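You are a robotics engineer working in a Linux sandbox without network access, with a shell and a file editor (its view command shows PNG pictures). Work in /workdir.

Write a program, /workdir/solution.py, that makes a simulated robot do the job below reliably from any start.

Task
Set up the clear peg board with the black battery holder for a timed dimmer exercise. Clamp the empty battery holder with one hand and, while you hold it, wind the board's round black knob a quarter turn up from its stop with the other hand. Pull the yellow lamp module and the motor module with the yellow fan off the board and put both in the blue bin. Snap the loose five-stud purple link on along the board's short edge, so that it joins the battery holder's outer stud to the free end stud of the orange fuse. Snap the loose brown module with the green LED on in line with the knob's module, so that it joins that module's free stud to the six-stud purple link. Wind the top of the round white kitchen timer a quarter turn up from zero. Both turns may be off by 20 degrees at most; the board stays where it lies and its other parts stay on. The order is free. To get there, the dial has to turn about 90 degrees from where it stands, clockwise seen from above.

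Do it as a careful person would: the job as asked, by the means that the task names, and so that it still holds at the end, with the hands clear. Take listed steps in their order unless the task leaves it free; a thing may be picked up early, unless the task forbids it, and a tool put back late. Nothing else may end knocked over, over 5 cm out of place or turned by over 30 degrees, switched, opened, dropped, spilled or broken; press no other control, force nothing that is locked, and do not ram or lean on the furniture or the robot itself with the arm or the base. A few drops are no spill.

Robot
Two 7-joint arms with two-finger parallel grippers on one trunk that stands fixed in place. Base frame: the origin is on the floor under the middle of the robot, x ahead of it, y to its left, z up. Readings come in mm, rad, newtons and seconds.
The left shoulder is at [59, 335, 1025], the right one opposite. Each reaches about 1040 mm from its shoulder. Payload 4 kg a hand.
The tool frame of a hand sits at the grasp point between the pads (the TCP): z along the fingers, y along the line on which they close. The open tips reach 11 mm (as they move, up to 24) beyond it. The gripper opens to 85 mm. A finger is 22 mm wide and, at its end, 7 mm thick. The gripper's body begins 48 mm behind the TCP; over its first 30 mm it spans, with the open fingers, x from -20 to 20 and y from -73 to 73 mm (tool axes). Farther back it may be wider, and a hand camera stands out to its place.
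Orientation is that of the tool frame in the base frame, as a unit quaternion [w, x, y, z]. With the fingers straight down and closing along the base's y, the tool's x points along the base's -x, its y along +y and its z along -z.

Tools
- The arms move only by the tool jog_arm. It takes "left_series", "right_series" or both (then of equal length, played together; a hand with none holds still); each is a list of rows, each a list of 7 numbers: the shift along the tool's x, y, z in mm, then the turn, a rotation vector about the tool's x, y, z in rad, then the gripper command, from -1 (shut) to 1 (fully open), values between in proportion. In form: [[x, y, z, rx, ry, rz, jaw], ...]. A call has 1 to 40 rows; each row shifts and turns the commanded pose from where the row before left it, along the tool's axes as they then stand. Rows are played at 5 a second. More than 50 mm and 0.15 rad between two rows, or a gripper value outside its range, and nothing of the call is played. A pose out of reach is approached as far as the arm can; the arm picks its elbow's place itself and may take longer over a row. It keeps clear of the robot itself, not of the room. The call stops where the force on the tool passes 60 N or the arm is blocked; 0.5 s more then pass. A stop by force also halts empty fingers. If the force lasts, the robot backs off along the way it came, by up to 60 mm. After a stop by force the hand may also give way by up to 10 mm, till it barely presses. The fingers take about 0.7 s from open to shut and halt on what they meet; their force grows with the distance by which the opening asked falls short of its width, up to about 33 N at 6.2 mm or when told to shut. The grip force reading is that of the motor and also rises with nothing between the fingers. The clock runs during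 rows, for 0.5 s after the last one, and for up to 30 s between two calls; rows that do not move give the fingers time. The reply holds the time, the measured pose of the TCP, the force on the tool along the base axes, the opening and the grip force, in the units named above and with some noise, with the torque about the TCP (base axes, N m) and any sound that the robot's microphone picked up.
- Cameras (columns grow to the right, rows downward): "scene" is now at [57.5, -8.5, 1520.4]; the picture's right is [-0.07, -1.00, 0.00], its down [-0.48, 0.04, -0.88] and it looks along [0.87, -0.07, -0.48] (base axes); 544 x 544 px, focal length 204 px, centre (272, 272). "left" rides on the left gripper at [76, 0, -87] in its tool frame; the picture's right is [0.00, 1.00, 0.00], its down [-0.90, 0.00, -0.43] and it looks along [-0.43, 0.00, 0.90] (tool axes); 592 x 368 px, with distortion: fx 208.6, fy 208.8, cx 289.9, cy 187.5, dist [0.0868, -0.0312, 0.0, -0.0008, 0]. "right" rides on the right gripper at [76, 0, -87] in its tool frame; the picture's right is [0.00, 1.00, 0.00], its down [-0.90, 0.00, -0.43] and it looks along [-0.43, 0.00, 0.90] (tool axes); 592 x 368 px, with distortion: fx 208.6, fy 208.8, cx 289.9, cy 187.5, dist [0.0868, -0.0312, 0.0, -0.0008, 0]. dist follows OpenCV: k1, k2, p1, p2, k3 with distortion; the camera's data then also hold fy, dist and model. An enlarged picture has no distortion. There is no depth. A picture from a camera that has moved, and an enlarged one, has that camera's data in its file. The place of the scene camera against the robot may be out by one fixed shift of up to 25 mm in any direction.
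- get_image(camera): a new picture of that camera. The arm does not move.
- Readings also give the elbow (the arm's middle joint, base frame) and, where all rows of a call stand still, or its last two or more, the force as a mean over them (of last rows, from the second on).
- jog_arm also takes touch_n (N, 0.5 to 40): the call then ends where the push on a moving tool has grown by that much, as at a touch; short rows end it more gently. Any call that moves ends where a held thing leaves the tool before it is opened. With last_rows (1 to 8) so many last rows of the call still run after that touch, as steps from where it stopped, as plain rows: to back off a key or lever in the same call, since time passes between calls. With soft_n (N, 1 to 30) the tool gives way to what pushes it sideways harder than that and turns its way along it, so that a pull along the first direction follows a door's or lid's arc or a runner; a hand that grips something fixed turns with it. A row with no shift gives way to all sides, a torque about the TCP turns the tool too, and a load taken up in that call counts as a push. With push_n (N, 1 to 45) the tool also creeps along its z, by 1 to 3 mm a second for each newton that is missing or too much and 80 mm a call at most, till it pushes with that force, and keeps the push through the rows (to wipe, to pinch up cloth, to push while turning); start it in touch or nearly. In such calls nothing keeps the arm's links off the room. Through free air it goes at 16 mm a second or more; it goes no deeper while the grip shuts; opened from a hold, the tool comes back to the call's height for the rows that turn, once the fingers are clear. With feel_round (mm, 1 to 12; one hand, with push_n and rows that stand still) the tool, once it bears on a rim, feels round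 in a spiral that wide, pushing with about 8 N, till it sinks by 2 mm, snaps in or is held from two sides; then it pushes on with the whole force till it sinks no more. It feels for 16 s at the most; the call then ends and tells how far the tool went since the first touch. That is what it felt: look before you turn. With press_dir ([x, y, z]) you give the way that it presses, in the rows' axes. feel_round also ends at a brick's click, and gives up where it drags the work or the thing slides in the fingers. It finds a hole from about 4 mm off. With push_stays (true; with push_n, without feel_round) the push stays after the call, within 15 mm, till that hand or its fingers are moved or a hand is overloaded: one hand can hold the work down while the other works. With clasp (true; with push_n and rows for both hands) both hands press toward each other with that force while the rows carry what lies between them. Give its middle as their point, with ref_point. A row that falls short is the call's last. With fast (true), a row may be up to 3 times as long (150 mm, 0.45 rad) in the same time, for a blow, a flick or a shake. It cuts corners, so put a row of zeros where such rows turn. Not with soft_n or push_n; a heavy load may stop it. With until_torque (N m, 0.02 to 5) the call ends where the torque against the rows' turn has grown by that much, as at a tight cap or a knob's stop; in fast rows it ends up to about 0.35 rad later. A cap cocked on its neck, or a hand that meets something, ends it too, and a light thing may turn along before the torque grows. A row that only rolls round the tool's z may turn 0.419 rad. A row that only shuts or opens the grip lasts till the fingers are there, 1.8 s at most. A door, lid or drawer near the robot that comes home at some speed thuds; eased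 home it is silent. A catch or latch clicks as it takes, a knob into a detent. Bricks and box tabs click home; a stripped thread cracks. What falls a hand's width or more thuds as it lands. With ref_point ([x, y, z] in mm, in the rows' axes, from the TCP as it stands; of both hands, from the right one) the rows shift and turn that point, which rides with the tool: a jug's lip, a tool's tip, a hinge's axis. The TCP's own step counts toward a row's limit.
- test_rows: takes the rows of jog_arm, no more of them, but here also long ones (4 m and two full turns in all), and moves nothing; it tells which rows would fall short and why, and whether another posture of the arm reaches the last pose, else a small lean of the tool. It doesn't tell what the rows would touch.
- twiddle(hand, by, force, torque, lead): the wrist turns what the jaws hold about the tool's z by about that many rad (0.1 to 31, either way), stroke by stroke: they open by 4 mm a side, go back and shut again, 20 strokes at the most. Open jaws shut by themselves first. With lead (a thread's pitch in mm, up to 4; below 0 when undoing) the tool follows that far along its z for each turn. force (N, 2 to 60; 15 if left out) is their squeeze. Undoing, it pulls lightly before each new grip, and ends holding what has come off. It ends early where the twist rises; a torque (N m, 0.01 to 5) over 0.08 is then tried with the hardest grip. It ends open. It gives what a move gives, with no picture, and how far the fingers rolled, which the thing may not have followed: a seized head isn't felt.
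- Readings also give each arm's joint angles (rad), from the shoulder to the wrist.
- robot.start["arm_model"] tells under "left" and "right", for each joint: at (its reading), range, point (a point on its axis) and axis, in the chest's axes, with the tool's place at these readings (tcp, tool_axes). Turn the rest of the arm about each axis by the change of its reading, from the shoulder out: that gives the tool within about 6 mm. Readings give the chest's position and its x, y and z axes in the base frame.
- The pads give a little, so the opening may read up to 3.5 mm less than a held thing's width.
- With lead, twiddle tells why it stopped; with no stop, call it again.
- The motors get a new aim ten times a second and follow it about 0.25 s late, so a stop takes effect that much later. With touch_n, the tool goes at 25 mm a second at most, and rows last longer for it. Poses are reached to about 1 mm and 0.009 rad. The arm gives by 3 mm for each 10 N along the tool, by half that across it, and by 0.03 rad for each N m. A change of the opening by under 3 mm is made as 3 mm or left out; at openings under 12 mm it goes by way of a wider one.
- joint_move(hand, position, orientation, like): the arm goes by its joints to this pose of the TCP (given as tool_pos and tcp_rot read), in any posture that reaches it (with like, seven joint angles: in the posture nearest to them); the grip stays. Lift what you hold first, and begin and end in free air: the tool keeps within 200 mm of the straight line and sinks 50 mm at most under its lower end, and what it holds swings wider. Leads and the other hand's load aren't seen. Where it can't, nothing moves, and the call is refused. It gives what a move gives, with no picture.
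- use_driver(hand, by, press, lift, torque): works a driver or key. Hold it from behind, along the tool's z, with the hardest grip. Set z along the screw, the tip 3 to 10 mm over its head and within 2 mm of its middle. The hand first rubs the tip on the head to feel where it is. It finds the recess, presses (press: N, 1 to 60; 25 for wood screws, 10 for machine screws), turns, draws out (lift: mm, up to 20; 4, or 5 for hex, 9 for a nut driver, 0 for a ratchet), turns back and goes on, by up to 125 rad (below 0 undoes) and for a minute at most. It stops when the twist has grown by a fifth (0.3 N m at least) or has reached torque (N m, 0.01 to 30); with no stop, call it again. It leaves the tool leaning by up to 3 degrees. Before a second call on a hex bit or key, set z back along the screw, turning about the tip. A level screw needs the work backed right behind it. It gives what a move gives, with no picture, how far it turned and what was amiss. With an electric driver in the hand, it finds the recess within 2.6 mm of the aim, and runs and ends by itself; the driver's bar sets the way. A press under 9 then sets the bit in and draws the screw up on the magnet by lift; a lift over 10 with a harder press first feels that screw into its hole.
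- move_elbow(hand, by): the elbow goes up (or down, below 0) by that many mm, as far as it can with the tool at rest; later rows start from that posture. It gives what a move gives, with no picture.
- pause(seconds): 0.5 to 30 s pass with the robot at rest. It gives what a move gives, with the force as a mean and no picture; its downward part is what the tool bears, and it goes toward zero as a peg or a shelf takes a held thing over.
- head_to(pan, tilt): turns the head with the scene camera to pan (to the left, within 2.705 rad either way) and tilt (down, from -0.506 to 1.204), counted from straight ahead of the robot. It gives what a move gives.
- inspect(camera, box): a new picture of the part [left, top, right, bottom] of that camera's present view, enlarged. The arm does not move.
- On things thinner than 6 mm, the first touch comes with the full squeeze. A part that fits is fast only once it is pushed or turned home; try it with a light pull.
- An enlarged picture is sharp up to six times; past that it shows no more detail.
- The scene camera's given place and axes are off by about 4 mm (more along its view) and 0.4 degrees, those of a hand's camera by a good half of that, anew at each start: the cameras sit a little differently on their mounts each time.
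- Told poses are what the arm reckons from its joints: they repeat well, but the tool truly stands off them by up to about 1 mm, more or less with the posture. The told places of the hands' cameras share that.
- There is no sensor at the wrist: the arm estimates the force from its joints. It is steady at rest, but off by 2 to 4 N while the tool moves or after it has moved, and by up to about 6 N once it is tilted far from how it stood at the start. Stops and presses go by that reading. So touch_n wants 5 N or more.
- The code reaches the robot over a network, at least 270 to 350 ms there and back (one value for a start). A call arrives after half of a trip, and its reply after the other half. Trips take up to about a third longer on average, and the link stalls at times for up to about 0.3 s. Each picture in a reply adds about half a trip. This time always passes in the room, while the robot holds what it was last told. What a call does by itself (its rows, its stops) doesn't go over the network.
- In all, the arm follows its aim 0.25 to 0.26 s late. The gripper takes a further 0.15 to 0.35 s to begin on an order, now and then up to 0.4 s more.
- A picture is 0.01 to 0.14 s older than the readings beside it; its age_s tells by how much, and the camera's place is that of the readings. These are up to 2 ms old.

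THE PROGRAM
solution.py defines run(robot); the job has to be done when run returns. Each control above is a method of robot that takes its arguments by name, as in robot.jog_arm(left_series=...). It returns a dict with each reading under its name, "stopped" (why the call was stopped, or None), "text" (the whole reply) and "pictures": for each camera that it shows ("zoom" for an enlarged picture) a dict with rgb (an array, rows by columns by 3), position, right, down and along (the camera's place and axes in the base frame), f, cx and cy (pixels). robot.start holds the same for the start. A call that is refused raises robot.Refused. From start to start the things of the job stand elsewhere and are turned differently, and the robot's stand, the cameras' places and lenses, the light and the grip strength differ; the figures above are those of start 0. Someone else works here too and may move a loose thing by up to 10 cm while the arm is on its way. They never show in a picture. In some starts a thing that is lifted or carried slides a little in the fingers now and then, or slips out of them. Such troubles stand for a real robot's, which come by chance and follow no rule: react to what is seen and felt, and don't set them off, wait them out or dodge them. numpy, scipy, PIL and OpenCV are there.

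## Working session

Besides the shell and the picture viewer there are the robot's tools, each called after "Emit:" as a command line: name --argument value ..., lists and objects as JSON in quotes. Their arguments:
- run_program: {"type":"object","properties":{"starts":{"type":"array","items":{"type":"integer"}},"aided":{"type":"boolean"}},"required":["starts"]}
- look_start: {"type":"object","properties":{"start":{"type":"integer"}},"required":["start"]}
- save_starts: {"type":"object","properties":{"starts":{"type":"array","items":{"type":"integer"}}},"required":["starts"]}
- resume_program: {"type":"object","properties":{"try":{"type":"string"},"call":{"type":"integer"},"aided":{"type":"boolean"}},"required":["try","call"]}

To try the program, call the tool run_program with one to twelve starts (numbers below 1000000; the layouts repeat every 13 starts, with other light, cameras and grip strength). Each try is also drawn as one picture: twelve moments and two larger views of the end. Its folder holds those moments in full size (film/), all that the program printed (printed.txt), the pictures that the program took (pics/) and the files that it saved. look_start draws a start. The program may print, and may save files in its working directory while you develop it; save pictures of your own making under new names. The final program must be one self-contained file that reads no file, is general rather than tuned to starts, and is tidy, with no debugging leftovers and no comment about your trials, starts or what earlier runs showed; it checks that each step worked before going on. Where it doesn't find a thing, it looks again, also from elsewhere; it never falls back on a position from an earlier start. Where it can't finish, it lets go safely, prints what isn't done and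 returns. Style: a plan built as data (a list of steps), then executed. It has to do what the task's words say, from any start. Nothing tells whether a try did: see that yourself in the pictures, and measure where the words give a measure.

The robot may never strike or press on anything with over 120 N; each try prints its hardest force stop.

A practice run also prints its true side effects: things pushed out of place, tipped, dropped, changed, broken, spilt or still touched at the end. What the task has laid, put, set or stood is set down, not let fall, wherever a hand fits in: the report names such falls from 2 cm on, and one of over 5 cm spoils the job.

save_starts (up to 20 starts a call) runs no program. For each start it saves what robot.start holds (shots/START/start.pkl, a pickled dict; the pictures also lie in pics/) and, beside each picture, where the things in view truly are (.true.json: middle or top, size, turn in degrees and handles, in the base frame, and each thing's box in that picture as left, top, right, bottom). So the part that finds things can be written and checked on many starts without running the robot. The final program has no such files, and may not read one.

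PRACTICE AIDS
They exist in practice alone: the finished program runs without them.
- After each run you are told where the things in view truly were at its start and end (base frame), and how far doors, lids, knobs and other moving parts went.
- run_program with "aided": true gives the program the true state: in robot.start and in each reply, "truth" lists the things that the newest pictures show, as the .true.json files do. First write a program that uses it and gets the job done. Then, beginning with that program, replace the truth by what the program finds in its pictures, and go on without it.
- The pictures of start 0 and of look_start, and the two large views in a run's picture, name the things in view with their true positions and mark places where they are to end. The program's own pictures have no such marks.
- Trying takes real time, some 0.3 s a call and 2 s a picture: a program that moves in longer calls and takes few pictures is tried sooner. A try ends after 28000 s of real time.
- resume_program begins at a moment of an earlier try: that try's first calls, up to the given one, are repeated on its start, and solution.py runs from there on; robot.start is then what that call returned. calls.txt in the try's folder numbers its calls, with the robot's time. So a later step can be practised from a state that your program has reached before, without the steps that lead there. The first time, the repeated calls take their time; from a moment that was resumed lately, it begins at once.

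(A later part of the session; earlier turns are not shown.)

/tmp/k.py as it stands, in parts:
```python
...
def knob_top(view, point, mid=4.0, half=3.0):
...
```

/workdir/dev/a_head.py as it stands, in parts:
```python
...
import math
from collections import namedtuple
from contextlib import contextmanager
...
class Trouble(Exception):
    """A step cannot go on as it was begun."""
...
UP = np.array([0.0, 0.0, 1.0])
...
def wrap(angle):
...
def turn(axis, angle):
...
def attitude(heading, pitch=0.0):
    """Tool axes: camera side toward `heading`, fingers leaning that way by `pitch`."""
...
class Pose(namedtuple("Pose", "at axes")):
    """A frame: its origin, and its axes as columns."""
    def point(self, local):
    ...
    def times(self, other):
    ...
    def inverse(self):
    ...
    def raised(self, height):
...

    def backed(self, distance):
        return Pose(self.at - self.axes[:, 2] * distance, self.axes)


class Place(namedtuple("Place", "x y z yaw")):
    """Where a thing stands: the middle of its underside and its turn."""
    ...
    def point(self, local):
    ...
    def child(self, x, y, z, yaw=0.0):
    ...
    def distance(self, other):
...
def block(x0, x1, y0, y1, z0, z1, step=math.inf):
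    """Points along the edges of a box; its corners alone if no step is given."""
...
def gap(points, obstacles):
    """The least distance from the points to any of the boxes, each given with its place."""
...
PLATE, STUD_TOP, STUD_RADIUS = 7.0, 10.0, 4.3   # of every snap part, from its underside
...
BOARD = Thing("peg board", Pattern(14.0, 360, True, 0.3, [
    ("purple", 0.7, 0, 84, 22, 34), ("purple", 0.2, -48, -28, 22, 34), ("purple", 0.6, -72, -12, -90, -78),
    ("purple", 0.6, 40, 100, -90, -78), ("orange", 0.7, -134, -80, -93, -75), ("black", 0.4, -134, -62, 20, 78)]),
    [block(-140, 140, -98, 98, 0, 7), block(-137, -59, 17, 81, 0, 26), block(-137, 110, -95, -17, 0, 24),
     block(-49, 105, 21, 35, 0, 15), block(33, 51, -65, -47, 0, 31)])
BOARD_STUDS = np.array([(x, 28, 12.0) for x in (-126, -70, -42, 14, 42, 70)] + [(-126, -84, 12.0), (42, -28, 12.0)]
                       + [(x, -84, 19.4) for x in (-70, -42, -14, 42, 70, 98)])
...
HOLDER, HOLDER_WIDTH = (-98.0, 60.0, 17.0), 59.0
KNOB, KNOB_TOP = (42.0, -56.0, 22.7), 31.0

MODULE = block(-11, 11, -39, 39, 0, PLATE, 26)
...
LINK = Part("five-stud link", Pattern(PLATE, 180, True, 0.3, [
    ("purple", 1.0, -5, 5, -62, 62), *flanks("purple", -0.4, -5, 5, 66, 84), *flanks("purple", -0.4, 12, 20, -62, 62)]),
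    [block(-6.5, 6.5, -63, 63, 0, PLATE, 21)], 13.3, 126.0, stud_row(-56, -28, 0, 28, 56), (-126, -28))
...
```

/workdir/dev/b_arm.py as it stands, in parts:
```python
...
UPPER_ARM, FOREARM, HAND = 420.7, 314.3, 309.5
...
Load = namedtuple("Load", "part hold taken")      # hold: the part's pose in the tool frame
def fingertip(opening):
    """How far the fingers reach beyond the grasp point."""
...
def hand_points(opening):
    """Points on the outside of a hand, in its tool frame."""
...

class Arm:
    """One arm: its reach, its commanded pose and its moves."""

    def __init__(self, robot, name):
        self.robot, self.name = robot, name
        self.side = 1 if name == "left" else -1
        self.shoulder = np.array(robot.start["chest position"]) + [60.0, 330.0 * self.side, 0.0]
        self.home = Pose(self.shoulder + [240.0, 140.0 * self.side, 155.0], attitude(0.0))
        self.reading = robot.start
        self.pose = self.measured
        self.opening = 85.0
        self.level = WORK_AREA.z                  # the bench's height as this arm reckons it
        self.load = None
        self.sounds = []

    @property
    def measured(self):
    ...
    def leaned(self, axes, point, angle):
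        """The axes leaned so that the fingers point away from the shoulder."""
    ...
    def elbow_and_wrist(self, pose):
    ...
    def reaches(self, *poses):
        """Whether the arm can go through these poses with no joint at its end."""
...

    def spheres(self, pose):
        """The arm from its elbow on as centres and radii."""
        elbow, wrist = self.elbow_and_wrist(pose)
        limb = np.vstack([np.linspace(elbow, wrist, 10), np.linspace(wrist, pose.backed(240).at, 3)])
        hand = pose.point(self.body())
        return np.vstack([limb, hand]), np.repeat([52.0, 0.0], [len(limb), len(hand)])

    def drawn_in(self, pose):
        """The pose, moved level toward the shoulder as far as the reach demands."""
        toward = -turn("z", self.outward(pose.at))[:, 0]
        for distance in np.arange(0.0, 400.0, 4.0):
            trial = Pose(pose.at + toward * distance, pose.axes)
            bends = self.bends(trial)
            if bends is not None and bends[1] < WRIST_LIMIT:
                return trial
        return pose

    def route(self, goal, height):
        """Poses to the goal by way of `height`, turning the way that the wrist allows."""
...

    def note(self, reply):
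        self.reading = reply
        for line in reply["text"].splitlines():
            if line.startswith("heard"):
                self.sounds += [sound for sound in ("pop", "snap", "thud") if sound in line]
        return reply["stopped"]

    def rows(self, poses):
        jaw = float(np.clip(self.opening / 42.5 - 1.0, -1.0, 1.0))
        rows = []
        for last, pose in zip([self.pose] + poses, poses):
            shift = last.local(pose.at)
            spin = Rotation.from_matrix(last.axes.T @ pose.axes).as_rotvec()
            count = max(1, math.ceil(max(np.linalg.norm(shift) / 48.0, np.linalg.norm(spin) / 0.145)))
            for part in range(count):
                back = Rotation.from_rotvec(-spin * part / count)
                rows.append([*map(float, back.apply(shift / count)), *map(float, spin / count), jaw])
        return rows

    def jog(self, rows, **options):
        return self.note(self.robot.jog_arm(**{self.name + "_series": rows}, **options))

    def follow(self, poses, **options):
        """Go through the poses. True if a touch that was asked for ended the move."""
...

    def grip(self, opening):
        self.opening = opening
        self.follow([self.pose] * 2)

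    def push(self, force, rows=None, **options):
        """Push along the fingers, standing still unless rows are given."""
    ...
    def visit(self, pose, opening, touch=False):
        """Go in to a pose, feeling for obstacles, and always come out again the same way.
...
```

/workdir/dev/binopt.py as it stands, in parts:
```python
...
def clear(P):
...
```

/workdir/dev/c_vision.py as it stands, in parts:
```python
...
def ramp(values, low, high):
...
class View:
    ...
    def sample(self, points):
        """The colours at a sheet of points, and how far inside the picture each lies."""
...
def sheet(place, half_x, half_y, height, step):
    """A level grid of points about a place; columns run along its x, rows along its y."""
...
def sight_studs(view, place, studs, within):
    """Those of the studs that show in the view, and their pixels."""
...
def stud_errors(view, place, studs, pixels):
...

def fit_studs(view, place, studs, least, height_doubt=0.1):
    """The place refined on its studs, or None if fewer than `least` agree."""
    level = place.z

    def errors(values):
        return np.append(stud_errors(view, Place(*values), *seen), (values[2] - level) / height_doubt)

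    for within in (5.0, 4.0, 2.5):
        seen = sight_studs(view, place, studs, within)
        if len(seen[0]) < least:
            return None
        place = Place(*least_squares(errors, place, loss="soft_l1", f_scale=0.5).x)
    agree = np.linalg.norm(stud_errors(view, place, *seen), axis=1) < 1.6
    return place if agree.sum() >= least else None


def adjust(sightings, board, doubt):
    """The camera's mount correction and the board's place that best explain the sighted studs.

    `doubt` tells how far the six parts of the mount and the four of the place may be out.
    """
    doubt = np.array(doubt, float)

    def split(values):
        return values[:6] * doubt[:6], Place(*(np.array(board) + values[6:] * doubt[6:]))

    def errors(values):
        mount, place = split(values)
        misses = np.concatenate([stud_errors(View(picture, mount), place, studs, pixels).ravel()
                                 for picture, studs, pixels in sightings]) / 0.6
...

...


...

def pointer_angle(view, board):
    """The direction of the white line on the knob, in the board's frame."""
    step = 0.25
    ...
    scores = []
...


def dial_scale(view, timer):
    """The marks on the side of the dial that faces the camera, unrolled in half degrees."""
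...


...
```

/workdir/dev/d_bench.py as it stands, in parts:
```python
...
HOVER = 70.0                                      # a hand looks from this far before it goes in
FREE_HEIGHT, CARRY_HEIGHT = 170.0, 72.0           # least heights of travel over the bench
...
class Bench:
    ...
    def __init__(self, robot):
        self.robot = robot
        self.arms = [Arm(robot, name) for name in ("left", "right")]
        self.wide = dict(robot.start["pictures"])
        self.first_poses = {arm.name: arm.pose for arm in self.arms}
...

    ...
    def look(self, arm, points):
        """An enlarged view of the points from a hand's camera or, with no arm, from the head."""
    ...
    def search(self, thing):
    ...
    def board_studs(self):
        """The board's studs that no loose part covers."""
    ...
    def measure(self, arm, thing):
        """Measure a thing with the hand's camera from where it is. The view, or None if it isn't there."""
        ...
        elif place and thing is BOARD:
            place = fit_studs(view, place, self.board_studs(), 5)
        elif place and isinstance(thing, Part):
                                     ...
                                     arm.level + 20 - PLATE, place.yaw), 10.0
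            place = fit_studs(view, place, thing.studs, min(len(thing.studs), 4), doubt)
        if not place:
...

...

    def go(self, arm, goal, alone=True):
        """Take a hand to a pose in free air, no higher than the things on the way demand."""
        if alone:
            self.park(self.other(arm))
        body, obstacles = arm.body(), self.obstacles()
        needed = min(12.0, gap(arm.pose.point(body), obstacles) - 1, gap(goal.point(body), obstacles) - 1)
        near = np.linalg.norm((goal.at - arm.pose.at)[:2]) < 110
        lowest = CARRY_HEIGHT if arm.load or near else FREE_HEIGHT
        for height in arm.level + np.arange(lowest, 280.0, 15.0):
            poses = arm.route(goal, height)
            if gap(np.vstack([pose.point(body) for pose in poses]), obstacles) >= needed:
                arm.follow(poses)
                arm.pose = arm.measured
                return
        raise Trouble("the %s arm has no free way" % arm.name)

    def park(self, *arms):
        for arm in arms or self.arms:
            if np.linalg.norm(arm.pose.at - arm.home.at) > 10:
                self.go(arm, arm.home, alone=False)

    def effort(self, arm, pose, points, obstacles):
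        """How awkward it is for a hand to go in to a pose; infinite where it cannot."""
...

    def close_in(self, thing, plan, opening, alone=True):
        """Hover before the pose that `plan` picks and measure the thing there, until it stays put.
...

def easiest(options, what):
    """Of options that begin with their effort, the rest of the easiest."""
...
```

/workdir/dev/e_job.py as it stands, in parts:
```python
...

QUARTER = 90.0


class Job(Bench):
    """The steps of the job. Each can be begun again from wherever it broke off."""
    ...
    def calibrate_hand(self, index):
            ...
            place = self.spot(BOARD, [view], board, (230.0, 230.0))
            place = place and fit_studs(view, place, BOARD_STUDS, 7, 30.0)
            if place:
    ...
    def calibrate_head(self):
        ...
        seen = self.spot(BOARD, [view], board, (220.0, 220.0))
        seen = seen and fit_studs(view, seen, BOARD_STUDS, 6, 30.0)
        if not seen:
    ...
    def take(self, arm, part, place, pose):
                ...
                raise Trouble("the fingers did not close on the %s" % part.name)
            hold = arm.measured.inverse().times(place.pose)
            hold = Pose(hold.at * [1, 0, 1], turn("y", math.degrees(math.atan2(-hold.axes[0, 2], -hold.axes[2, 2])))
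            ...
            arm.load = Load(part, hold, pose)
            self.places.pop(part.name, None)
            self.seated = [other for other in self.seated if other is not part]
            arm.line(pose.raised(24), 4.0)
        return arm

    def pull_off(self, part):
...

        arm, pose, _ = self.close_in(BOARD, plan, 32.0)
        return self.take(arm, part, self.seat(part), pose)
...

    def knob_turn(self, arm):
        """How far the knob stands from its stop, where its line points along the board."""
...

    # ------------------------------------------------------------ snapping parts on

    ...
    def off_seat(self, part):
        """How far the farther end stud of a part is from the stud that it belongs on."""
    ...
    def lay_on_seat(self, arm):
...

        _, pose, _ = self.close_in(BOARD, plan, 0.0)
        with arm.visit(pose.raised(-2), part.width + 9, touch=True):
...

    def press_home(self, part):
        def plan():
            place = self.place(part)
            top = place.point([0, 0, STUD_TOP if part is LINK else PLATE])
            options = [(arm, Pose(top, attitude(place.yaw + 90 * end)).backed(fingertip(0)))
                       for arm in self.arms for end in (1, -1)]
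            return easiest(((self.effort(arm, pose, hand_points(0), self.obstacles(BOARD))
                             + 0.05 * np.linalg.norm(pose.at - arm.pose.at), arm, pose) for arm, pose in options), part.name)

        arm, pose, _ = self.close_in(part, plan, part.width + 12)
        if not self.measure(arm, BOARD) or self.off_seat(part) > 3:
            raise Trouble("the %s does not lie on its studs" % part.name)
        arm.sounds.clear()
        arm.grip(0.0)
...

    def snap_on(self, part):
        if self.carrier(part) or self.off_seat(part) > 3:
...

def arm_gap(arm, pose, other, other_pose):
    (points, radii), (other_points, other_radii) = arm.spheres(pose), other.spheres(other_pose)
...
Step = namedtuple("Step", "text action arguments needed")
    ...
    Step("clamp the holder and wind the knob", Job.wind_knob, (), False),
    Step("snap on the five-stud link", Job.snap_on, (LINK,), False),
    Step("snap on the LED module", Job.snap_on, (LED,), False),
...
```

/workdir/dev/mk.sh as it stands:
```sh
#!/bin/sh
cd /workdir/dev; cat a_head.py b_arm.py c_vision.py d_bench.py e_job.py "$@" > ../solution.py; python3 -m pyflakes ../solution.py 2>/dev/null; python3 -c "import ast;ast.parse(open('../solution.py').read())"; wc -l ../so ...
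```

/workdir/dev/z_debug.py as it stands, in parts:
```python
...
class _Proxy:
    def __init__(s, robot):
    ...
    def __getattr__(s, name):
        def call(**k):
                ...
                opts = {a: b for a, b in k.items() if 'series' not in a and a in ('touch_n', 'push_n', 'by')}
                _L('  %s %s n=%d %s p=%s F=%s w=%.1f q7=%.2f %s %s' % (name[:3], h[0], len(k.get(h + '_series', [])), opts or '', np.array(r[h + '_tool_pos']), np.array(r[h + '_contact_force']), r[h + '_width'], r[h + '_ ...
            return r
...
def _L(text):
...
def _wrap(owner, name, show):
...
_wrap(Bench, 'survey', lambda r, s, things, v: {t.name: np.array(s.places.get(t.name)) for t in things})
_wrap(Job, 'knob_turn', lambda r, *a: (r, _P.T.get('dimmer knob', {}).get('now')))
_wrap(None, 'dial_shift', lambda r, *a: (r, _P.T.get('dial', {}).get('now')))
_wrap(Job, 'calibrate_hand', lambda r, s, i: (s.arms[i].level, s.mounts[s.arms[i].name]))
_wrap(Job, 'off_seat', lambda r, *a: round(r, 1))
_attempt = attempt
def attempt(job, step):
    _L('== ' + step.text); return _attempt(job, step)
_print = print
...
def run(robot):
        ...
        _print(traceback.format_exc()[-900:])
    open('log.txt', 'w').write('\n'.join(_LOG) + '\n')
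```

View /tmp/m.png

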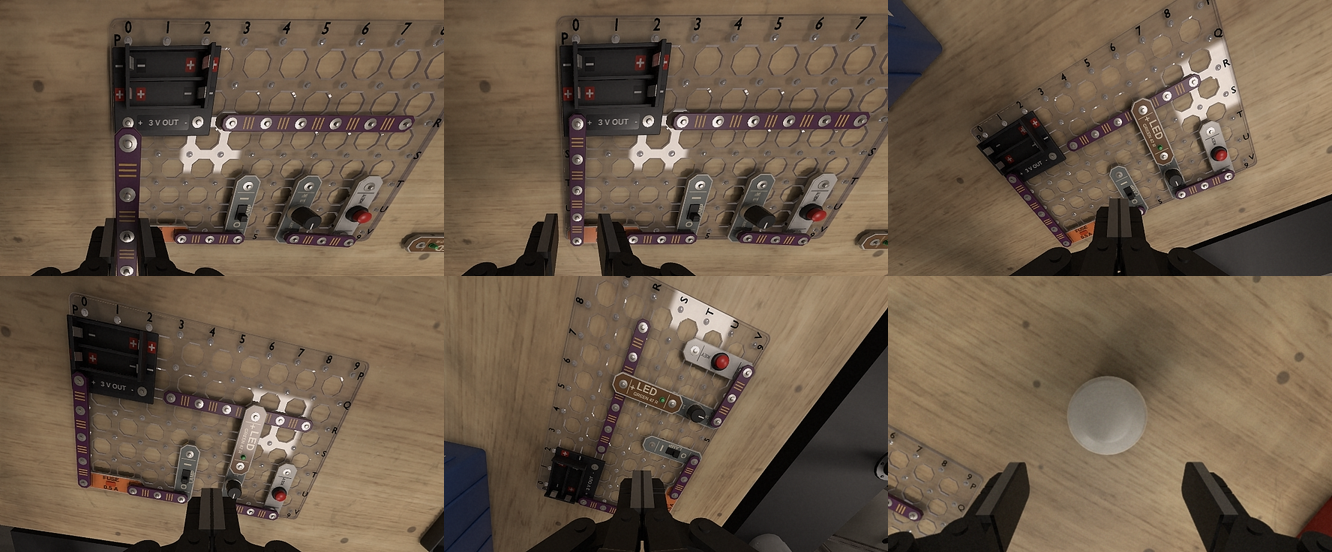

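```bash
cd /workdir/dev && python3 - <<'EOF'
import re
def sub(path, old, new):
    s=open(path).read(); assert s.count(old)==1,(path,old[:60],s.count(old)); open(path,'w').write(s.replace(old,new))
def cut(path, start, end, new):
    s=open(path).read(); i=s.index(start); j=s.index(end,i); open(path,'w').write(s[:i]+new+s[j:])
sub('a_head.py','from collections import namedtuple','from collections import Counter, namedtuple')
sub('a_head.py','''KNOB, KNOB_TOP = (42.0, -56.0, 22.7), 31.0
''','''KNOB, KNOB_WIDTH = (42.0, -56.0, 31.0), 17.0     # the middle of its top
PRESS_SPOTS = [KNOB, (70.0, -84.0, 22.2), (-98.0, 58.0, 12.0), (42.0, -84.0, 22.2)]
''')
sub('a_head.py','''    def backed(self, distance):
''','''    def turned(self, angle):
        return Pose(self.at, turn("z", angle) @ self.axes)

    def backed(self, distance):
''')
sub('b_arm.py','''    def __init__(self, robot, name):
        self.robot, self.name = robot, name''','''    def __init__(self, robot, name, sounds):
        self.robot, self.name, self.sounds = robot, name, sounds''')
sub('b_arm.py','''        self.load = None
        self.sounds = []
''','''        self.load = None
''')
cut('b_arm.py','    def note(self, reply):','    def rows(self, poses):','')
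sub('b_arm.py','''        return self.note(self.robot.jog_arm(**{self.name + "_series": rows}, **options))
''','''        self.reading = self.robot.jog_arm(**{self.name + "_series": rows}, **options)
        for line in self.reading["text"].splitlines():
            if line.startswith("heard"):
                self.sounds.update({sound: line.count(sound) for sound in ("pop", "snap")})
        return self.reading["stopped"]
''')
cut('b_arm.py','    def spheres(self, pose):','    def drawn_in(','''    def spheres(self, pose):
        """The arm from its elbow on as centres and radii."""
        elbow, wrist = self.elbow_and_wrist(pose) or [pose.backed(HAND).at] * 2
        limb = np.vstack([np.linspace(elbow, wrist, 10), np.linspace(wrist, pose.backed(240).at, 3)])
        hand = pose.point(self.body())
        return np.vstack([limb, hand]), np.repeat([52.0, 0.0], [len(limb), len(hand)])

    def gap_to(self, other, other_pose, poses):
        """The least distance to the other arm along some poses of this one."""
        other_points, other_radii = other.spheres(other_pose)
        return min((cdist(points, other_points) - radii[:, None] - other_radii).min()
                   for points, radii in map(self.spheres, poses))

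''')
cut('c_vision.py','def fit_studs(','def adjust(','''def fit_studs(view, starts, studs, least, height_doubt=0.1):
    """The place, refined from one of the starts, on which most studs agree; None if fewer than `least` do."""
    def refine(start):
        place = start
        for within in (5.0, 4.0, 2.5):
            seen = sight_studs(view, place, studs, within)
            if len(seen[0]) < least:
                return 0, None
            place = Place(*least_squares(
                lambda values: np.append(stud_errors(view, Place(*values), *seen), (values[2] - start.z) / height_doubt),
                place, loss="soft_l1", f_scale=0.5).x)
        return np.count_nonzero(np.linalg.norm(stud_errors(view, place, *seen), axis=1) < 1.6), place

    count, place = max(map(refine, starts), key=lambda fit: fit[0])
    return place if count >= least else None


def fit_board(view, place, studs, least, height_doubt=0.1):
    """Like fit_studs; the board's colours leave its place along its length in some doubt."""
    return fit_studs(view, [place.child(shift, 0, 0) for shift in (0, -7, 7)], studs, least, height_doubt)


''')
cut('c_vision.py','def pointer_angle(','def dial_scale(','''def knob_top(view, point):
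    """The middle of the knob's top near a point and the bearing of its white line, or None."""
    step, radius = 0.15, 54
    points = sheet(Place(*point, 0.0), 12.5, 12.5, 0.0, step)
    grey = np.log(view.sample(points)[0].mean(axis=-1) + 20.0)
    y, x = np.mgrid[-radius:radius + 1, -radius:radius + 1].astype(np.float32) * step
    fits = []
    for angle in range(-180, 180, 2):
        cos, sin = math.cos(math.radians(angle)), math.sin(math.radians(angle))
        along, across = abs(x * cos + y * sin - 3.5), abs(y * cos - x * sin)
        line = ramp(along, 3.2, 2.9) * ramp(across, 0.85, 0.55)
        dark = (((along < 4.0) & (across < 2.2)) | (np.hypot(x, y) < 6.5)) - line
        scores = cv2.matchTemplate(grey, line / line.sum() - dark / dark.sum(), cv2.TM_CCORR)
        _, contrast, _, (column, row) = cv2.minMaxLoc(scores)
        fits.append((contrast, angle, row + radius, column + radius))
    contrast, angle, row, column = max(fits)
    return (points[row, column], angle) if contrast > 0.2 else None


''')
sub('d_bench.py','''        self.arms = [Arm(robot, name) for name in ("left", "right")]
''','''        self.sounds = Counter()
        self.arms = [Arm(robot, name, self.sounds) for name in ("left", "right")]
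''')
sub('d_bench.py','place = fit_studs(view, place, self.board_studs(), 5)','place = fit_board(view, place, self.board_studs(), 5)')
sub('d_bench.py','place = fit_studs(view, place, thing.studs,','place = fit_studs(view, [place], thing.studs,')
cut('d_bench.py','    def go(self, arm, goal','    def park(','''    def go(self, arm, goal, alone=True):
        """Take a hand to a pose in free air, no higher than the things on the way demand."""
        other = self.other(arm)
        if alone:
            self.park(other)
        body, obstacles = arm.body(), self.obstacles()

        def room(poses):
            return min(gap(np.vstack([pose.point(body) for pose in poses]), obstacles), arm.gap_to(other, other.pose, poses))

        needed = min(12.0, room([arm.pose, goal]) - 1)
        near = np.linalg.norm((goal.at - arm.pose.at)[:2]) < 110
        lowest = CARRY_HEIGHT if arm.load or near else FREE_HEIGHT
        for height in arm.level + np.arange(lowest, 280.0, 15.0):
            poses = arm.route(goal, height)
            if room(poses) >= needed:
                arm.follow(poses)
                arm.pose = arm.measured
                return
        raise Trouble("the %s arm has no free way" % arm.name)

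''')
cut('d_bench.py','    def close_in(','def easiest(','''    def close_in(self, thing, plan, opening):
        """Hover before the pose that `plan` picks and measure the thing there, until it stays put.

        Returns the arm and the pose, corrected by the measurement.
        """
        for _ in range(4):
            expected = self.place(thing)
            arm, pose = plan()
            if not arm.load:
                arm.opening = opening
            for shift in ((0, 0, 0), (-35, 0, -20), (0, 40, -20)):
                self.go(arm, arm.drawn_in(Pose(pose.backed(HOVER).point(shift), pose.axes)))
                if self.measure(arm, thing):
                    break
            else:
                self.search(thing)
                continue
            found = self.place(thing)
            if found.distance(expected) < 8 and abs(wrap(found.yaw - expected.yaw)) < 5:
                pose = found.pose.times(expected.pose.inverse()).times(pose)
                arm.line(arm.drawn_in(pose.backed(HOVER - 20)))
                return arm, pose
        raise Trouble("the %s is never where it was last seen" % thing.name)


''')
s=open('e_job.py').read()
s=s.replace('arm, pose, _ = self.close_in','arm, pose = self.close_in').replace('_, pose, _ = self.close_in','_, pose = self.close_in')
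s=s.replace('fit_studs(view, place, BOARD_STUDS, 7, 30.0)','fit_board(view, place, BOARD_STUDS, 7, 30.0)').replace('fit_studs(view, seen, BOARD_STUDS, 6, 30.0)','fit_board(view, seen, BOARD_STUDS, 6, 30.0)')
open('e_job.py','w').write(s)
cut('e_job.py','            hold = arm.measured.inverse()','            self.places.pop(part.name, None)','''            arm.load = Load(part, squared(arm.measured.inverse().times(place.pose)), pose)
''')
sub('b_arm.py','''class Arm:
''','''def squared(hold):
    """A part's pose in the tool frame once the pads have centred it and lined it up."""
    across = np.array([0.0, np.sign(hold.axes[1, 0]), 0.0])
    along = hold.axes[:, 1] * [1, 0, 1] / math.hypot(*hold.axes[::2, 1])
    return Pose(hold.at * [1, 0, 1], np.column_stack([across, along, np.cross(across, along)]))


class Arm:
''')
cut('e_job.py','    def knob_turn(self, arm):','    # ------------------------------------------------------------ snapping','''    def sight_knob(self, arm):
        """Where the hand's camera sees the knob, and its turn from the stop; None if it doesn't show."""
        board = self.place(BOARD)._replace(z=arm.level)
        seen = knob_top(self.look(arm, board.point(KNOB + block(-20, 20, -20, 20, -5, 5))), board.point(KNOB))
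        return seen and (seen[0], (board.yaw - seen[1] + 45.0) % 360.0 - 45.0)

    def gauge_knob(self, arm, pinch):
        """Roll the open hand round the knob: the pinch that is centred on it, and its turn.

        An error of the camera turns with the hand and the knob does not, which tells them apart.
        """
        equations, sides, turns = [0.15 * np.eye(4)[2:]], [np.zeros(2)], []
        for pose in (pinch.turned(-QUARTER), pinch.turned(-QUARTER / 2), pinch):
            arm.line(pose)
            seen = self.sight_knob(arm)
            if seen:
                equations.append(np.hstack([np.eye(2), pose.axes[:2, :2]]))
                sides.append(seen[0][:2])
                turns.append(seen[1])
        if not turns or np.ptp(turns) > 12:
            raise Trouble("the line on the knob cannot be made out")
        middle = np.linalg.lstsq(np.vstack(equations), np.concatenate(sides), rcond=None)[0][:2]
        return Pose(np.append(middle, pinch.at[2]), pinch.axes), float(np.median(turns))

    def turn_knob(self, arm, pinch):
        """Turn the knob in a light, well centred pinch: any other levers its module off the pegs."""
        for squeeze in (0.7, 0.7, 0.8, 0.85, 0.9, None):
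            pinch, turned = self.gauge_knob(arm, pinch)
            if abs(QUARTER - turned) < 9:
                return
            if squeeze:
                arm.settle(pinch)
                arm.grip(KNOB_WIDTH - squeeze)
                arm.line(pinch.turned(turned - QUARTER - 3))
                arm.grip(KNOB_OPENING)
        raise Trouble("the knob stands at %.0f degrees" % turned)

    def two_hand_poses(self):
        """The hand that clamps the holder and its pose, and the pose in which the other pinches the knob."""
        board, obstacles, options = self.place(BOARD), self.obstacles(BOARD), []
        for clamp, winder in (self.arms, self.arms[::-1]):
            tip = board.point(HOLDER)
            grips = [(lean, Pose(tip, clamp.leaned(attitude(board.yaw + 90 * end), tip, lean)).backed(fingertip(62)))
                     for end in (1, -1) for lean in (0, 5, 10, 15)]
            grips = [(self.effort(clamp, pose, hand_points(66), obstacles) + 2 * lean, pose) for lean, pose in grips]
            for heading in range(0, 360, 30):
                pinch = Pose(board.point(KNOB) - UP * PINCH_DEPTH, attitude(heading)).backed(fingertip(KNOB_WIDTH))
                sweep = [pinch.turned(-angle) for angle in (0, 30, 60, 95)]
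                effort = max(self.effort(winder, pose, hand_points(KNOB_OPENING), obstacles) for pose in sweep)
                if math.isinf(effort) or not winder.reaches(*sweep):
                    continue
                for grip_effort, grip in grips:
                    if grip_effort < math.inf:
                        room = winder.gap_to(clamp, grip, sweep + [sweep[-1].backed(HOVER)])
                        options.append((effort + grip_effort + 2 * max(0.0, 70 - room) if room > 12 else math.inf,
                                        clamp, grip, pinch))
        return easiest(options, "battery holder and the knob at once")

    def wind_knob(self):
        clamp, *poses = self.two_hand_poses()
        winder = self.other(clamp)
        grip, pinch = (self.place(BOARD).pose.inverse().times(pose) for pose in poses)
        _, grip = self.close_in(BOARD, lambda: (clamp, self.place(BOARD).pose.times(grip)), HOLDER_WIDTH + 9)
        pinch = self.place(BOARD)._replace(z=winder.level).pose.times(pinch)
        with clamp.visit(grip, HOLDER_WIDTH + 9):
            clamp.grip(HOLDER_WIDTH - 2)
            if abs(clamp.width - HOLDER_WIDTH - 0.5) > 1.8:
                raise Trouble("the fingers did not close on the battery holder")
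            winder.opening = KNOB_OPENING
            try:
                self.go(winder, pinch.turned(-QUARTER).backed(HOVER), alone=False)
                with winder.visit(pinch.turned(-QUARTER), KNOB_OPENING):
                    self.turn_knob(winder, pinch)
            finally:
                self.park(winder)

    # ------------------------------------------------------------ pressing

    def press(self, arm, pose, depth):
        """Push down with shut fingers, harder each time, until something snaps. True if it did."""
        snaps = self.sounds["snap"]
        arm.grip(0.0)
        with arm.visit(pose.raised(-depth), 0.0, touch=True) as touched:
            for force in (12, 16, 20, 25) if touched else ():
                arm.push(force)
                if self.sounds["snap"] > snaps:
                    return True
        return False

    def way_to_press(self, point, yaw):
        """The hand, and its pose with shut fingers on a point, their broad side along `yaw`."""
        options = [(arm, Pose(point, attitude(yaw + end)).backed(fingertip(0))) for arm in self.arms for end in (0, 180)]
        return easiest(((self.effort(arm, pose, hand_points(0), self.obstacles(BOARD))
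                         + 0.05 * np.linalg.norm(pose.at - arm.pose.at), arm, pose) for arm, pose in options), BOARD.name)

    def reseat(self):
        """If more joints were heard to pop than to snap, press the parts that the hands have strained."""
        for spot in PRESS_SPOTS:
            if self.sounds["pop"] > self.sounds["snap"]:
                self.press(*self.close_in(BOARD, lambda: self.way_to_press(
                    self.place(BOARD).point(spot), self.place(BOARD).yaw), 0.0), 5.0)
        self.sounds.clear()

''')
cut('e_job.py','    def press_home(self, part):','    def snap_on(','''    def press_home(self, part):
        def plan():
            place = self.place(part)
            return self.way_to_press(place.point([0, 0, STUD_TOP if part is LINK else PLATE]), place.yaw + 90)

        arm, pose = self.close_in(part, plan, part.width + 12)
        if not self.measure(arm, BOARD) or self.off_seat(part) > 3:
            raise Trouble("the %s does not lie on its studs" % part.name)
        if not self.press(arm, pose, 6.0):
            raise Trouble("the %s did not snap" % part.name)
        self.seated.append(part)

''')
cut('e_job.py','def arm_gap(','Step = ','')
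sub('e_job.py','QUARTER = 90.0\n','QUARTER = 90.0\nKNOB_OPENING, PINCH_DEPTH = 28.0, 7.5\n')
sub('e_job.py','''            arm.line(pose.raised(24), 4.0)
''','''            arm.line(pose.raised(24), 4.0)
        self.sounds.clear()
''')
sub('e_job.py','''    Step("snap on the five''','''    Step("press the board's parts home", Job.reseat, (), False),
    Step("snap on the five''')
sub('b_arm.py','''    def grip(self, opening):
''','''    def settle(self, pose):
        """Come to rest very near a pose. The joints stick on tiny steps, so each try starts from above."""
        for _ in range(5):
            self.follow([pose.raised(4)] * 2 + [pose] * 4)
            if np.linalg.norm((self.measured.at - pose.at)[:2]) < 0.4:
                return

    def grip(self, opening):
''')
s=open('z_debug.py').read()
s=s.replace("_wrap(Job, 'knob_turn', lambda r, *a: (r, _P.T.get('dimmer knob', {}).get('now')))","_wrap(Job, 'sight_knob', lambda r, *a: (r and (r[0].round(2).tolist(), round(r[1])), _P.T.get('dimmer knob', {}).get('now')))\n_wrap(Job, 'gauge_knob', lambda r, *a: (r[0].at.round(2).tolist(), r[1]))")
s=s.replace("""'  %s %s n=%d %s p=%s F=%s w=%.1f q7""","""'  %s %s n=%d %s p=%s F=%s w=%.1f g=%.0f q7""").replace("r[h + '_width'], r[h + '_joint","r[h + '_width'], r[h + '_gripper_force'], r[h + '_joint").replace("r['stopped'] or '', heard","(r['stopped'] or '')[15:75], heard")
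s=s.replace("_wrap(Job, 'calibrate_hand', lambda r, s, i: (s.arms[i].level, s.mounts[s.arms[i].name]))\n","")
s=s.replace("    _L('== ' + step.text); return _attempt(job, step)","    _L('== %s %s' % (step.text, dict(+job.sounds) or '')); return _attempt(job, step)")
s=s.replace("    open('log.txt'","    _print('sounds', [(l.split()[1], l[l.index('heard') + 7:-2]) for l in _LOG if 'heard' in l])\n    open('log.txt'")
open('z_debug.py','w').write(s)
EOF
cat > y_knob.py <<'EOF'
PLAN = [s for s in PLAN if s.action in (Job.find_things, Job.calibrate_hand, Job.wind_knob, Job.reseat, Job.let_go)]
EOF
./mk.sh y_knob.py z_debug.py
```

```text
1455 ../solution.py
```

Emit:
run_program --starts '[26,28,30,33]'

```text
start 26: the program ran to its end; ended at 91 s after 35 calls; force stops 0; side effects: none; picture: runs/036_start26/film.png
truly, at the start (base frame, mm): battery holder middle [688.0, 168.0, 915.0], turned -90.0 degrees; dimmer knob middle [583.0, 28.0, 924.0], turned to 0.0 degrees (shut 0.0, open 270.0); lamp module middle [639.0, 84.0, 928.0], turned -90.0 degrees; spares bin middle [911.0, 25.0, 962.0], turned -141.0 degrees; fan motor middle [639.0, -28.0, 929.0], turned -90.0 degrees; practice board middle [639.0, 70.0, 904.0], turned -90.0 degrees; dial middle [775.0, -258.0, 948.0], turned to 0.0 degrees (shut 0.0, open 355.0); green led module middle [539.0, -150.0, 906.0], turned 0.0 degrees; magnifying glass middle [548.0, 680.0, 909.0], turned -80.0 degrees; medium link middle [555.0, 0.0, 917.0], turned -90.0 degrees; fan key middle [583.0, -28.0, 920.0], slid to -0.0 (shut 0.0, open 3.0); push key module middle [583.0, -28.0, 911.0], turned -90.0 degrees; fan middle [639.0, -28.0, 950.0], turned to -0.0 degrees (shut 0.0, open 360.0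); dimmer module middle [583.0, 28.0, 911.0], turned -90.0 degrees; battery middle [595.0, -278.0, 911.0], turned 0.0 degrees
truly, at the end (base frame, mm): battery holder middle [688.0, 168.0, 915.0], turned -90.0 degrees; dimmer knob middle [583.0, 28.0, 924.0], turned to 0.0 degrees (shut 0.0, open 270.0); lamp module middle [639.0, 84.0, 928.0], turned -90.0 degrees; spares bin middle [911.0, 25.0, 962.0], turned -141.0 degrees; fan motor middle [639.0, -28.0, 929.0], turned -90.0 degrees; practice board middle [639.0, 70.0, 904.0], turned -90.0 degrees; dial middle [775.0, -258.0, 948.0], turned to 0.0 degrees (shut 0.0, open 355.0); battery middle [589.0, -392.0, 911.0], turned -4.0 degrees; magnifying glass middle [548.0, 680.0, 909.0], turned -80.0 degrees; battery middle [605.0, -354.0, 911.0], turned 2.0 degrees; battery tray middle [597.0, -335.0, 910.0], turned 0.0 degrees; battery middle [604.0, -316.0, 911.0], turned 2.0 degrees; microfibre cloth middle [604.0, -616.0, 903.0], its own corners [[433.0, -452.0, 903.0], [442.0, -776.0, 904.0], [765.0, -773.0, 903.0], [756.0, -450.0, 905.0]], 100% lying open; battery middle [595.0, -278.0, 911.0], turned 0.0 degrees
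truly, parts that move: dimmer knob turns from 0 (shut) to 270 (open) degrees: 0 at the start, 0 to 0 on the way, 0 at the end; dial turns from 0 (shut) to 355 (open) degrees: 0 at the start, 0 to 0 on the way, 0 at the end; fan key slides from 0 (shut) to 3 (open) mm: -0 at the start, -0 to -0 on the way, -0 at the end; fan turns from 0 (shut) to 360 (open) degrees: -0 at the start, -0 to -0 on the way, -0 at the end; lamp switch slides from 0 (shut) to 6 (open) mm: 0 at the start, 0 to 0 on the way, 0 at the end; front bay spring slides from 0 (shut) to 3 (open) mm: -0 at the start, -0 to -0 on the way, -0 at the end
37 calibrate the left hand: no hand can get at the peg board
53 calibrate the left hand: no hand can get at the peg board
70 calibrate the left hand: no hand can get at the peg board
86 calibrate the left hand: no hand can get at the peg board
91 Not done: calibrate the left hand; calibrate the right hand; clamp the holder and wind the knob; press the board's parts home
sounds []

start 28: the program ran to its end; ended at 492 s after 256 calls; force stops 0; side effects: none; picture: runs/036_start28/film.png
truly, at the start (base frame, mm): battery holder middle [636.0, -31.0, 915.0], turned -168.0 degrees; dimmer knob middle [477.0, 41.0, 924.0], turned to 0.0 degrees (shut 0.0, open 270.0); lamp module middle [544.0, -2.0, 928.0], turned -168.0 degrees; spares bin middle [864.0, -118.0, 962.0], turned 72.0 degrees; fan motor middle [434.0, -26.0, 929.0], turned -168.0 degrees; practice board middle [530.0, -5.0, 904.0], turned -168.0 degrees; dial middle [573.0, -218.0, 948.0], turned to 0.0 degrees (shut 0.0, open 355.0); fan middle [434.0, -26.0, 950.0], turned to -0.0 degrees (shut 0.0, open 360.0); medium link middle [444.0, 62.0, 917.0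], turned -168.0 degrees; fan key middle [422.0, 29.0, 920.0], slid to -0.0 (shut 0.0, open 3.0); push key module middle [422.0, 29.0, 911.0], turned -168.0 degrees; dimmer module middle [477.0, 41.0, 911.0], turned -168.0 degrees; green led module middle [478.0, -200.0, 906.0], turned 0.0 degrees; medium link middle [553.0, 86.0, 917.0], turned -168.0 degrees; lamp switch module middle [532.0, 53.0, 910.0], turned -168.0 degrees; six-stud link middle [509.0, -38.0, 910.0], turned -168.0 degrees
truly, at the end (base frame, mm): battery holder middle [638.0, -31.0, 915.0], turned -166.0 degrees; dimmer knob middle [478.0, 41.0, 924.0], turned to 92.5 degrees (shut 0.0, open 270.0); lamp module middle [545.0, -1.0, 928.0], turned -168.0 degrees; spares bin middle [864.0, -118.0, 962.0], turned 72.0 degrees; fan motor middle [436.0, -25.0, 929.0], turned -168.0 degrees; practice board middle [531.0, -4.0, 904.0], turned -168.0 degrees; dial middle [573.0, -218.0, 948.0], turned to 0.0 degrees (shut 0.0, open 355.0); battery middle [528.0, -442.0, 911.0], turned -4.0 degrees; magnifying glass middle [498.0, 630.0, 909.0], turned -80.0 degrees; battery middle [544.0, -404.0, 911.0], turned 2.0 degrees; battery tray middle [536.0, -385.0, 910.0], turned 0.0 degrees; battery middle [543.0, -366.0, 911.0], turned 2.0 degrees; battery middle [534.0, -328.0, 911.0], turned 0.0 degrees; microfibre cloth middle [554.0, -666.0, 903.0], its own corners [[383.0, -502.0, 903.0], [392.0, -826.0, 904.0], [715.0, -823.0, 903.0], [706.0, -500.0, 905.0]], 100% lying open; green led module middle [478.0, -200.0, 906.0], turned 0.0 degrees
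truly, parts that move: dimmer knob turns from 0 (shut) to 270 (open) degrees: 0 at the start, 0 to 92.7 on the way, 92.5 at the end; dial turns from 0 (shut) to 355 (open) degrees: 0 at the start, 0 to 0 on the way, 0 at the end; fan turns from 0 (shut) to 360 (open) degrees: -0 at the start, -0 to -0 on the way, -0 at the end; fan key slides from 0 (shut) to 3 (open) mm: -0 at the start, -0 to -0 on the way, -0 at the end; lamp switch slides from 0 (shut) to 6 (open) mm: 0 at the start, 0 to 0 on the way, 0 at the end; front bay spring slides from 0 (shut) to 3 (open) mm: -0 at the start, -0 to -0 on the way, -0 at the end; back bay spring slides from 0 (shut) to 3 (open) mm: -0 at the start, -0 to -0 on the way, -0 at the end
145 clamp the holder and wind the knob: the line on the knob cannot be made out
226 clamp the holder and wind the knob: the peg board is never where it was last seen
312 clamp the holder and wind the knob: the peg board is never where it was last seen
399 clamp the holder and wind the knob: the peg board is never where it was last seen
492 Not done: clamp the holder and wind the knob
sounds [('95.5', 'pop'), ('417.6', 'pop, pop'), ('419.8', 'snap'), ('436.8', 'snap')]

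start 30: the program ran to its end; ended at 295 s after 127 calls; force stops 0; side effects: none; picture: runs/036_start30/film.png
truly, at the start (base frame, mm): battery holder middle [429.0, 131.0, 915.0], turned -44.0 degrees; dimmer knob middle [459.0, -42.0, 924.0], turned to 0.0 degrees (shut 0.0, open 270.0); lamp module middle [457.0, 38.0, 928.0], turned -43.0 degrees; spares bin middle [870.0, -93.0, 962.0], turned -160.0 degrees; fan motor middle [538.0, -39.0, 929.0], turned -43.0 degrees; practice board middle [467.0, 28.0, 904.0], turned -43.0 degrees; dial middle [747.0, -395.0, 948.0], turned to 0.0 degrees (shut 0.0, open 355.0); fuse module middle [338.0, 35.0, 910.0], turned -43.0 degrees; medium link middle [379.0, -4.0, 917.0], turned -43.0 degrees; medium link middle [460.0, -81.0, 917.0], turned -43.0 degrees; lamp switch module middle [418.0, -3.0, 910.0], turned -43.0 degrees; fan key middle [500.0, -80.0, 920.0], slid to -0.0 (shut 0.0, open 3.0); dimmer module middle [459.0, -42.0, 911.0], turned -43.0 degrees; six-stud link middle [507.0, 29.0, 910.0], turned -43.0 degrees; push key module middle [500.0, -80.0, 911.0], turned -43.0 degrees; fan middle [538.0, -39.0, 950.0], turned to -0.0 degrees (shut 0.0, open 360.0)
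truly, at the end (base frame, mm): battery holder middle [429.0, 130.0, 915.0], turned -43.0 degrees; dimmer knob middle [459.0, -42.0, 924.0], turned to 0.0 degrees (shut 0.0, open 270.0); lamp module middle [457.0, 37.0, 928.0], turned -43.0 degrees; spares bin middle [870.0, -93.0, 962.0], turned -160.0 degrees; fan motor middle [538.0, -39.0, 929.0], turned -43.0 degrees; practice board middle [467.0, 28.0, 904.0], turned -43.0 degrees; dial middle [747.0, -395.0, 948.0], turned to 0.0 degrees (shut 0.0, open 355.0); magnifying glass middle [448.0, 580.0, 909.0], turned -80.0 degrees; battery middle [581.0, -492.0, 911.0], turned -4.0 degrees; battery middle [597.0, -454.0, 911.0], turned 2.0 degrees; battery tray middle [589.0, -435.0, 910.0], turned 0.0 degrees; battery middle [596.0, -416.0, 911.0], turned 2.0 degrees; battery middle [587.0, -378.0, 911.0], turned 0.0 degrees; back bay spring middle [423.0, 162.0, 920.0], slid to -0.0 (shut 0.0, open 3.0); green led module middle [531.0, -250.0, 906.0], turned 0.0 degrees; microfibre cloth middle [504.0, -716.0, 903.0], its own corners [[333.0, -552.0, 903.0], [342.0, -876.0, 904.0], [665.0, -873.0, 903.0], [656.0, -550.0, 905.0]], 100% lying open
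truly, parts that move: dimmer knob turns from 0 (shut) to 270 (open) degrees: 0 at the start, 0 to 0 on the way, 0 at the end; dial turns from 0 (shut) to 355 (open) degrees: 0 at the start, 0 to 0 on the way, 0 at the end; fan key slides from 0 (shut) to 3 (open) mm: -0 at the start, -0 to -0 on the way, -0 at the end; fan turns from 0 (shut) to 360 (open) degrees: -0 at the start, -0 to -0 on the way, 0 at the end; front bay spring slides from 0 (shut) to 3 (open) mm: -0 at the start, -0 to -0 on the way, -0 at the end; lamp switch slides from 0 (shut) to 6 (open) mm: 0 at the start, 0 to 0 on the way, 0 at the end; back bay spring slides from 0 (shut) to 3 (open) mm: -0 at the start, -0 to -0 on the way, -0 at the end; left side bench drawer slides from 0 (shut) to 415 (open) mm: 0 at the start, 0 to 0 on the way, 0 at the end
121 clamp the holder and wind the knob: the line on the knob cannot be made out
158 clamp the holder and wind the knob: the line on the knob cannot be made out
193 clamp the holder and wind the knob: the line on the knob cannot be made out
229 clamp the holder and wind the knob: the line on the knob cannot be made out
294 Not done: clamp the holder and wind the knob
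sounds [('98.3', 'pop'), ('170.6', 'snap'), ('206.7', 'pop'), ('286.6', 'snap')]

start 33: the program ran to its end; ended at 370 s after 151 calls; force stops 0; side effects: none; picture: runs/036_start33/film.png
truly, at the start (base frame, mm): battery holder middle [555.0, 1.0, 915.0], turned 177.0 degrees; dimmer knob middle [419.0, 112.0, 924.0], turned to 0.0 degrees (shut 0.0, open 270.0); lamp module middle [473.0, 53.0, 928.0], turned 178.0 degrees; spares bin middle [781.0, -115.0, 962.0], turned 176.0 degrees; fan motor middle [361.0, 58.0, 929.0], turned 178.0 degrees; practice board middle [459.0, 54.0, 904.0], turned 178.0 degrees; dial middle [599.0, -367.0, 948.0], turned to 0.0 degrees (shut 0.0, open 355.0); fan middle [361.0, 58.0, 950.0], turned to -0.0 degrees (shut 0.0, open 360.0); fan key middle [364.0, 114.0, 920.0], slid to -0.0 (shut 0.0, open 3.0); medium link middle [393.0, 141.0, 917.0], turned 178.0 degrees; push key module middle [364.0, 114.0, 911.0], turned 178.0 degrees; green led module middle [402.0, -150.0, 906.0], turned 0.0 degrees; dimmer module middle [419.0, 112.0, 911.0], turned 178.0 degrees; lamp switch module middle [475.0, 109.0, 910.0], turned 178.0 degrees; six-stud link middle [430.0, 27.0, 910.0], turned 178.0 degrees; medium link middle [505.0, 136.0, 917.0], turned 178.0 degrees
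truly, at the end (base frame, mm): battery holder middle [558.0, -1.0, 915.0], turned 178.0 degrees; dimmer knob middle [421.0, 108.0, 924.0], turned to 91.1 degrees (shut 0.0, open 270.0); lamp module middle [475.0, 50.0, 928.0], turned 179.0 degrees; spares bin middle [781.0, -115.0, 962.0], turned 176.0 degrees; fan motor middle [363.0, 53.0, 929.0], turned 179.0 degrees; practice board middle [461.0, 51.0, 904.0], turned 179.0 degrees; dial middle [599.0, -367.0, 948.0], turned to 0.0 degrees (shut 0.0, open 355.0); battery middle [452.0, -392.0, 911.0], turned -4.0 degrees; battery middle [468.0, -354.0, 911.0], turned 2.0 degrees; battery tray middle [460.0, -335.0, 910.0], turned 0.0 degrees; battery middle [467.0, -316.0, 911.0], turned 2.0 degrees; magnifying glass middle [448.0, 680.0, 909.0], turned -80.0 degrees; battery middle [458.0, -278.0, 911.0], turned 0.0 degrees; microfibre cloth middle [504.0, -616.0, 903.0], its own corners [[333.0, -452.0, 903.0], [342.0, -776.0, 904.0], [665.0, -773.0, 903.0], [656.0, -450.0, 905.0]], 100% lying open; five-stud link middle [532.0, 280.0, 905.0], turned 0.0 degrees; kitchen timer middle [599.0, -367.0, 917.0], turned -70.0 degrees
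truly, parts that move: dimmer knob turns from 0 (shut) to 270 (open) degrees: 0 at the start, 0 to 91.2 on the way, 91.1 at the end; dial turns from 0 (shut) to 355 (open) degrees: 0 at the start, 0 to 0 on the way, 0 at the end; fan turns from 0 (shut) to 360 (open) degrees: -0 at the start, -0 to -0 on the way, 0 at the end; fan key slides from 0 (shut) to 3 (open) mm: -0 at the start, -0 to -0 on the way, -0 at the end; lamp switch slides from 0 (shut) to 6 (open) mm: 0 at the start, 0 to 0 on the way, 0 at the end; front bay spring slides from 0 (shut) to 3 (open) mm: -0 at the start, -0 to -0 on the way, -0 at the end; back bay spring slides from 0 (shut) to 3 (open) mm: -0 at the start, -0 to -0 on the way, -0 at the end
148 clamp the holder and wind the knob: the line on the knob cannot be made out
190 clamp the holder and wind the knob: the line on the knob cannot be made out
232 clamp the holder and wind the knob: the line on the knob cannot be made out
275 clamp the holder and wind the knob: the line on the knob cannot be made out
370 Not done: clamp the holder and wind the knob
sounds [('102.8', 'pop')]
```

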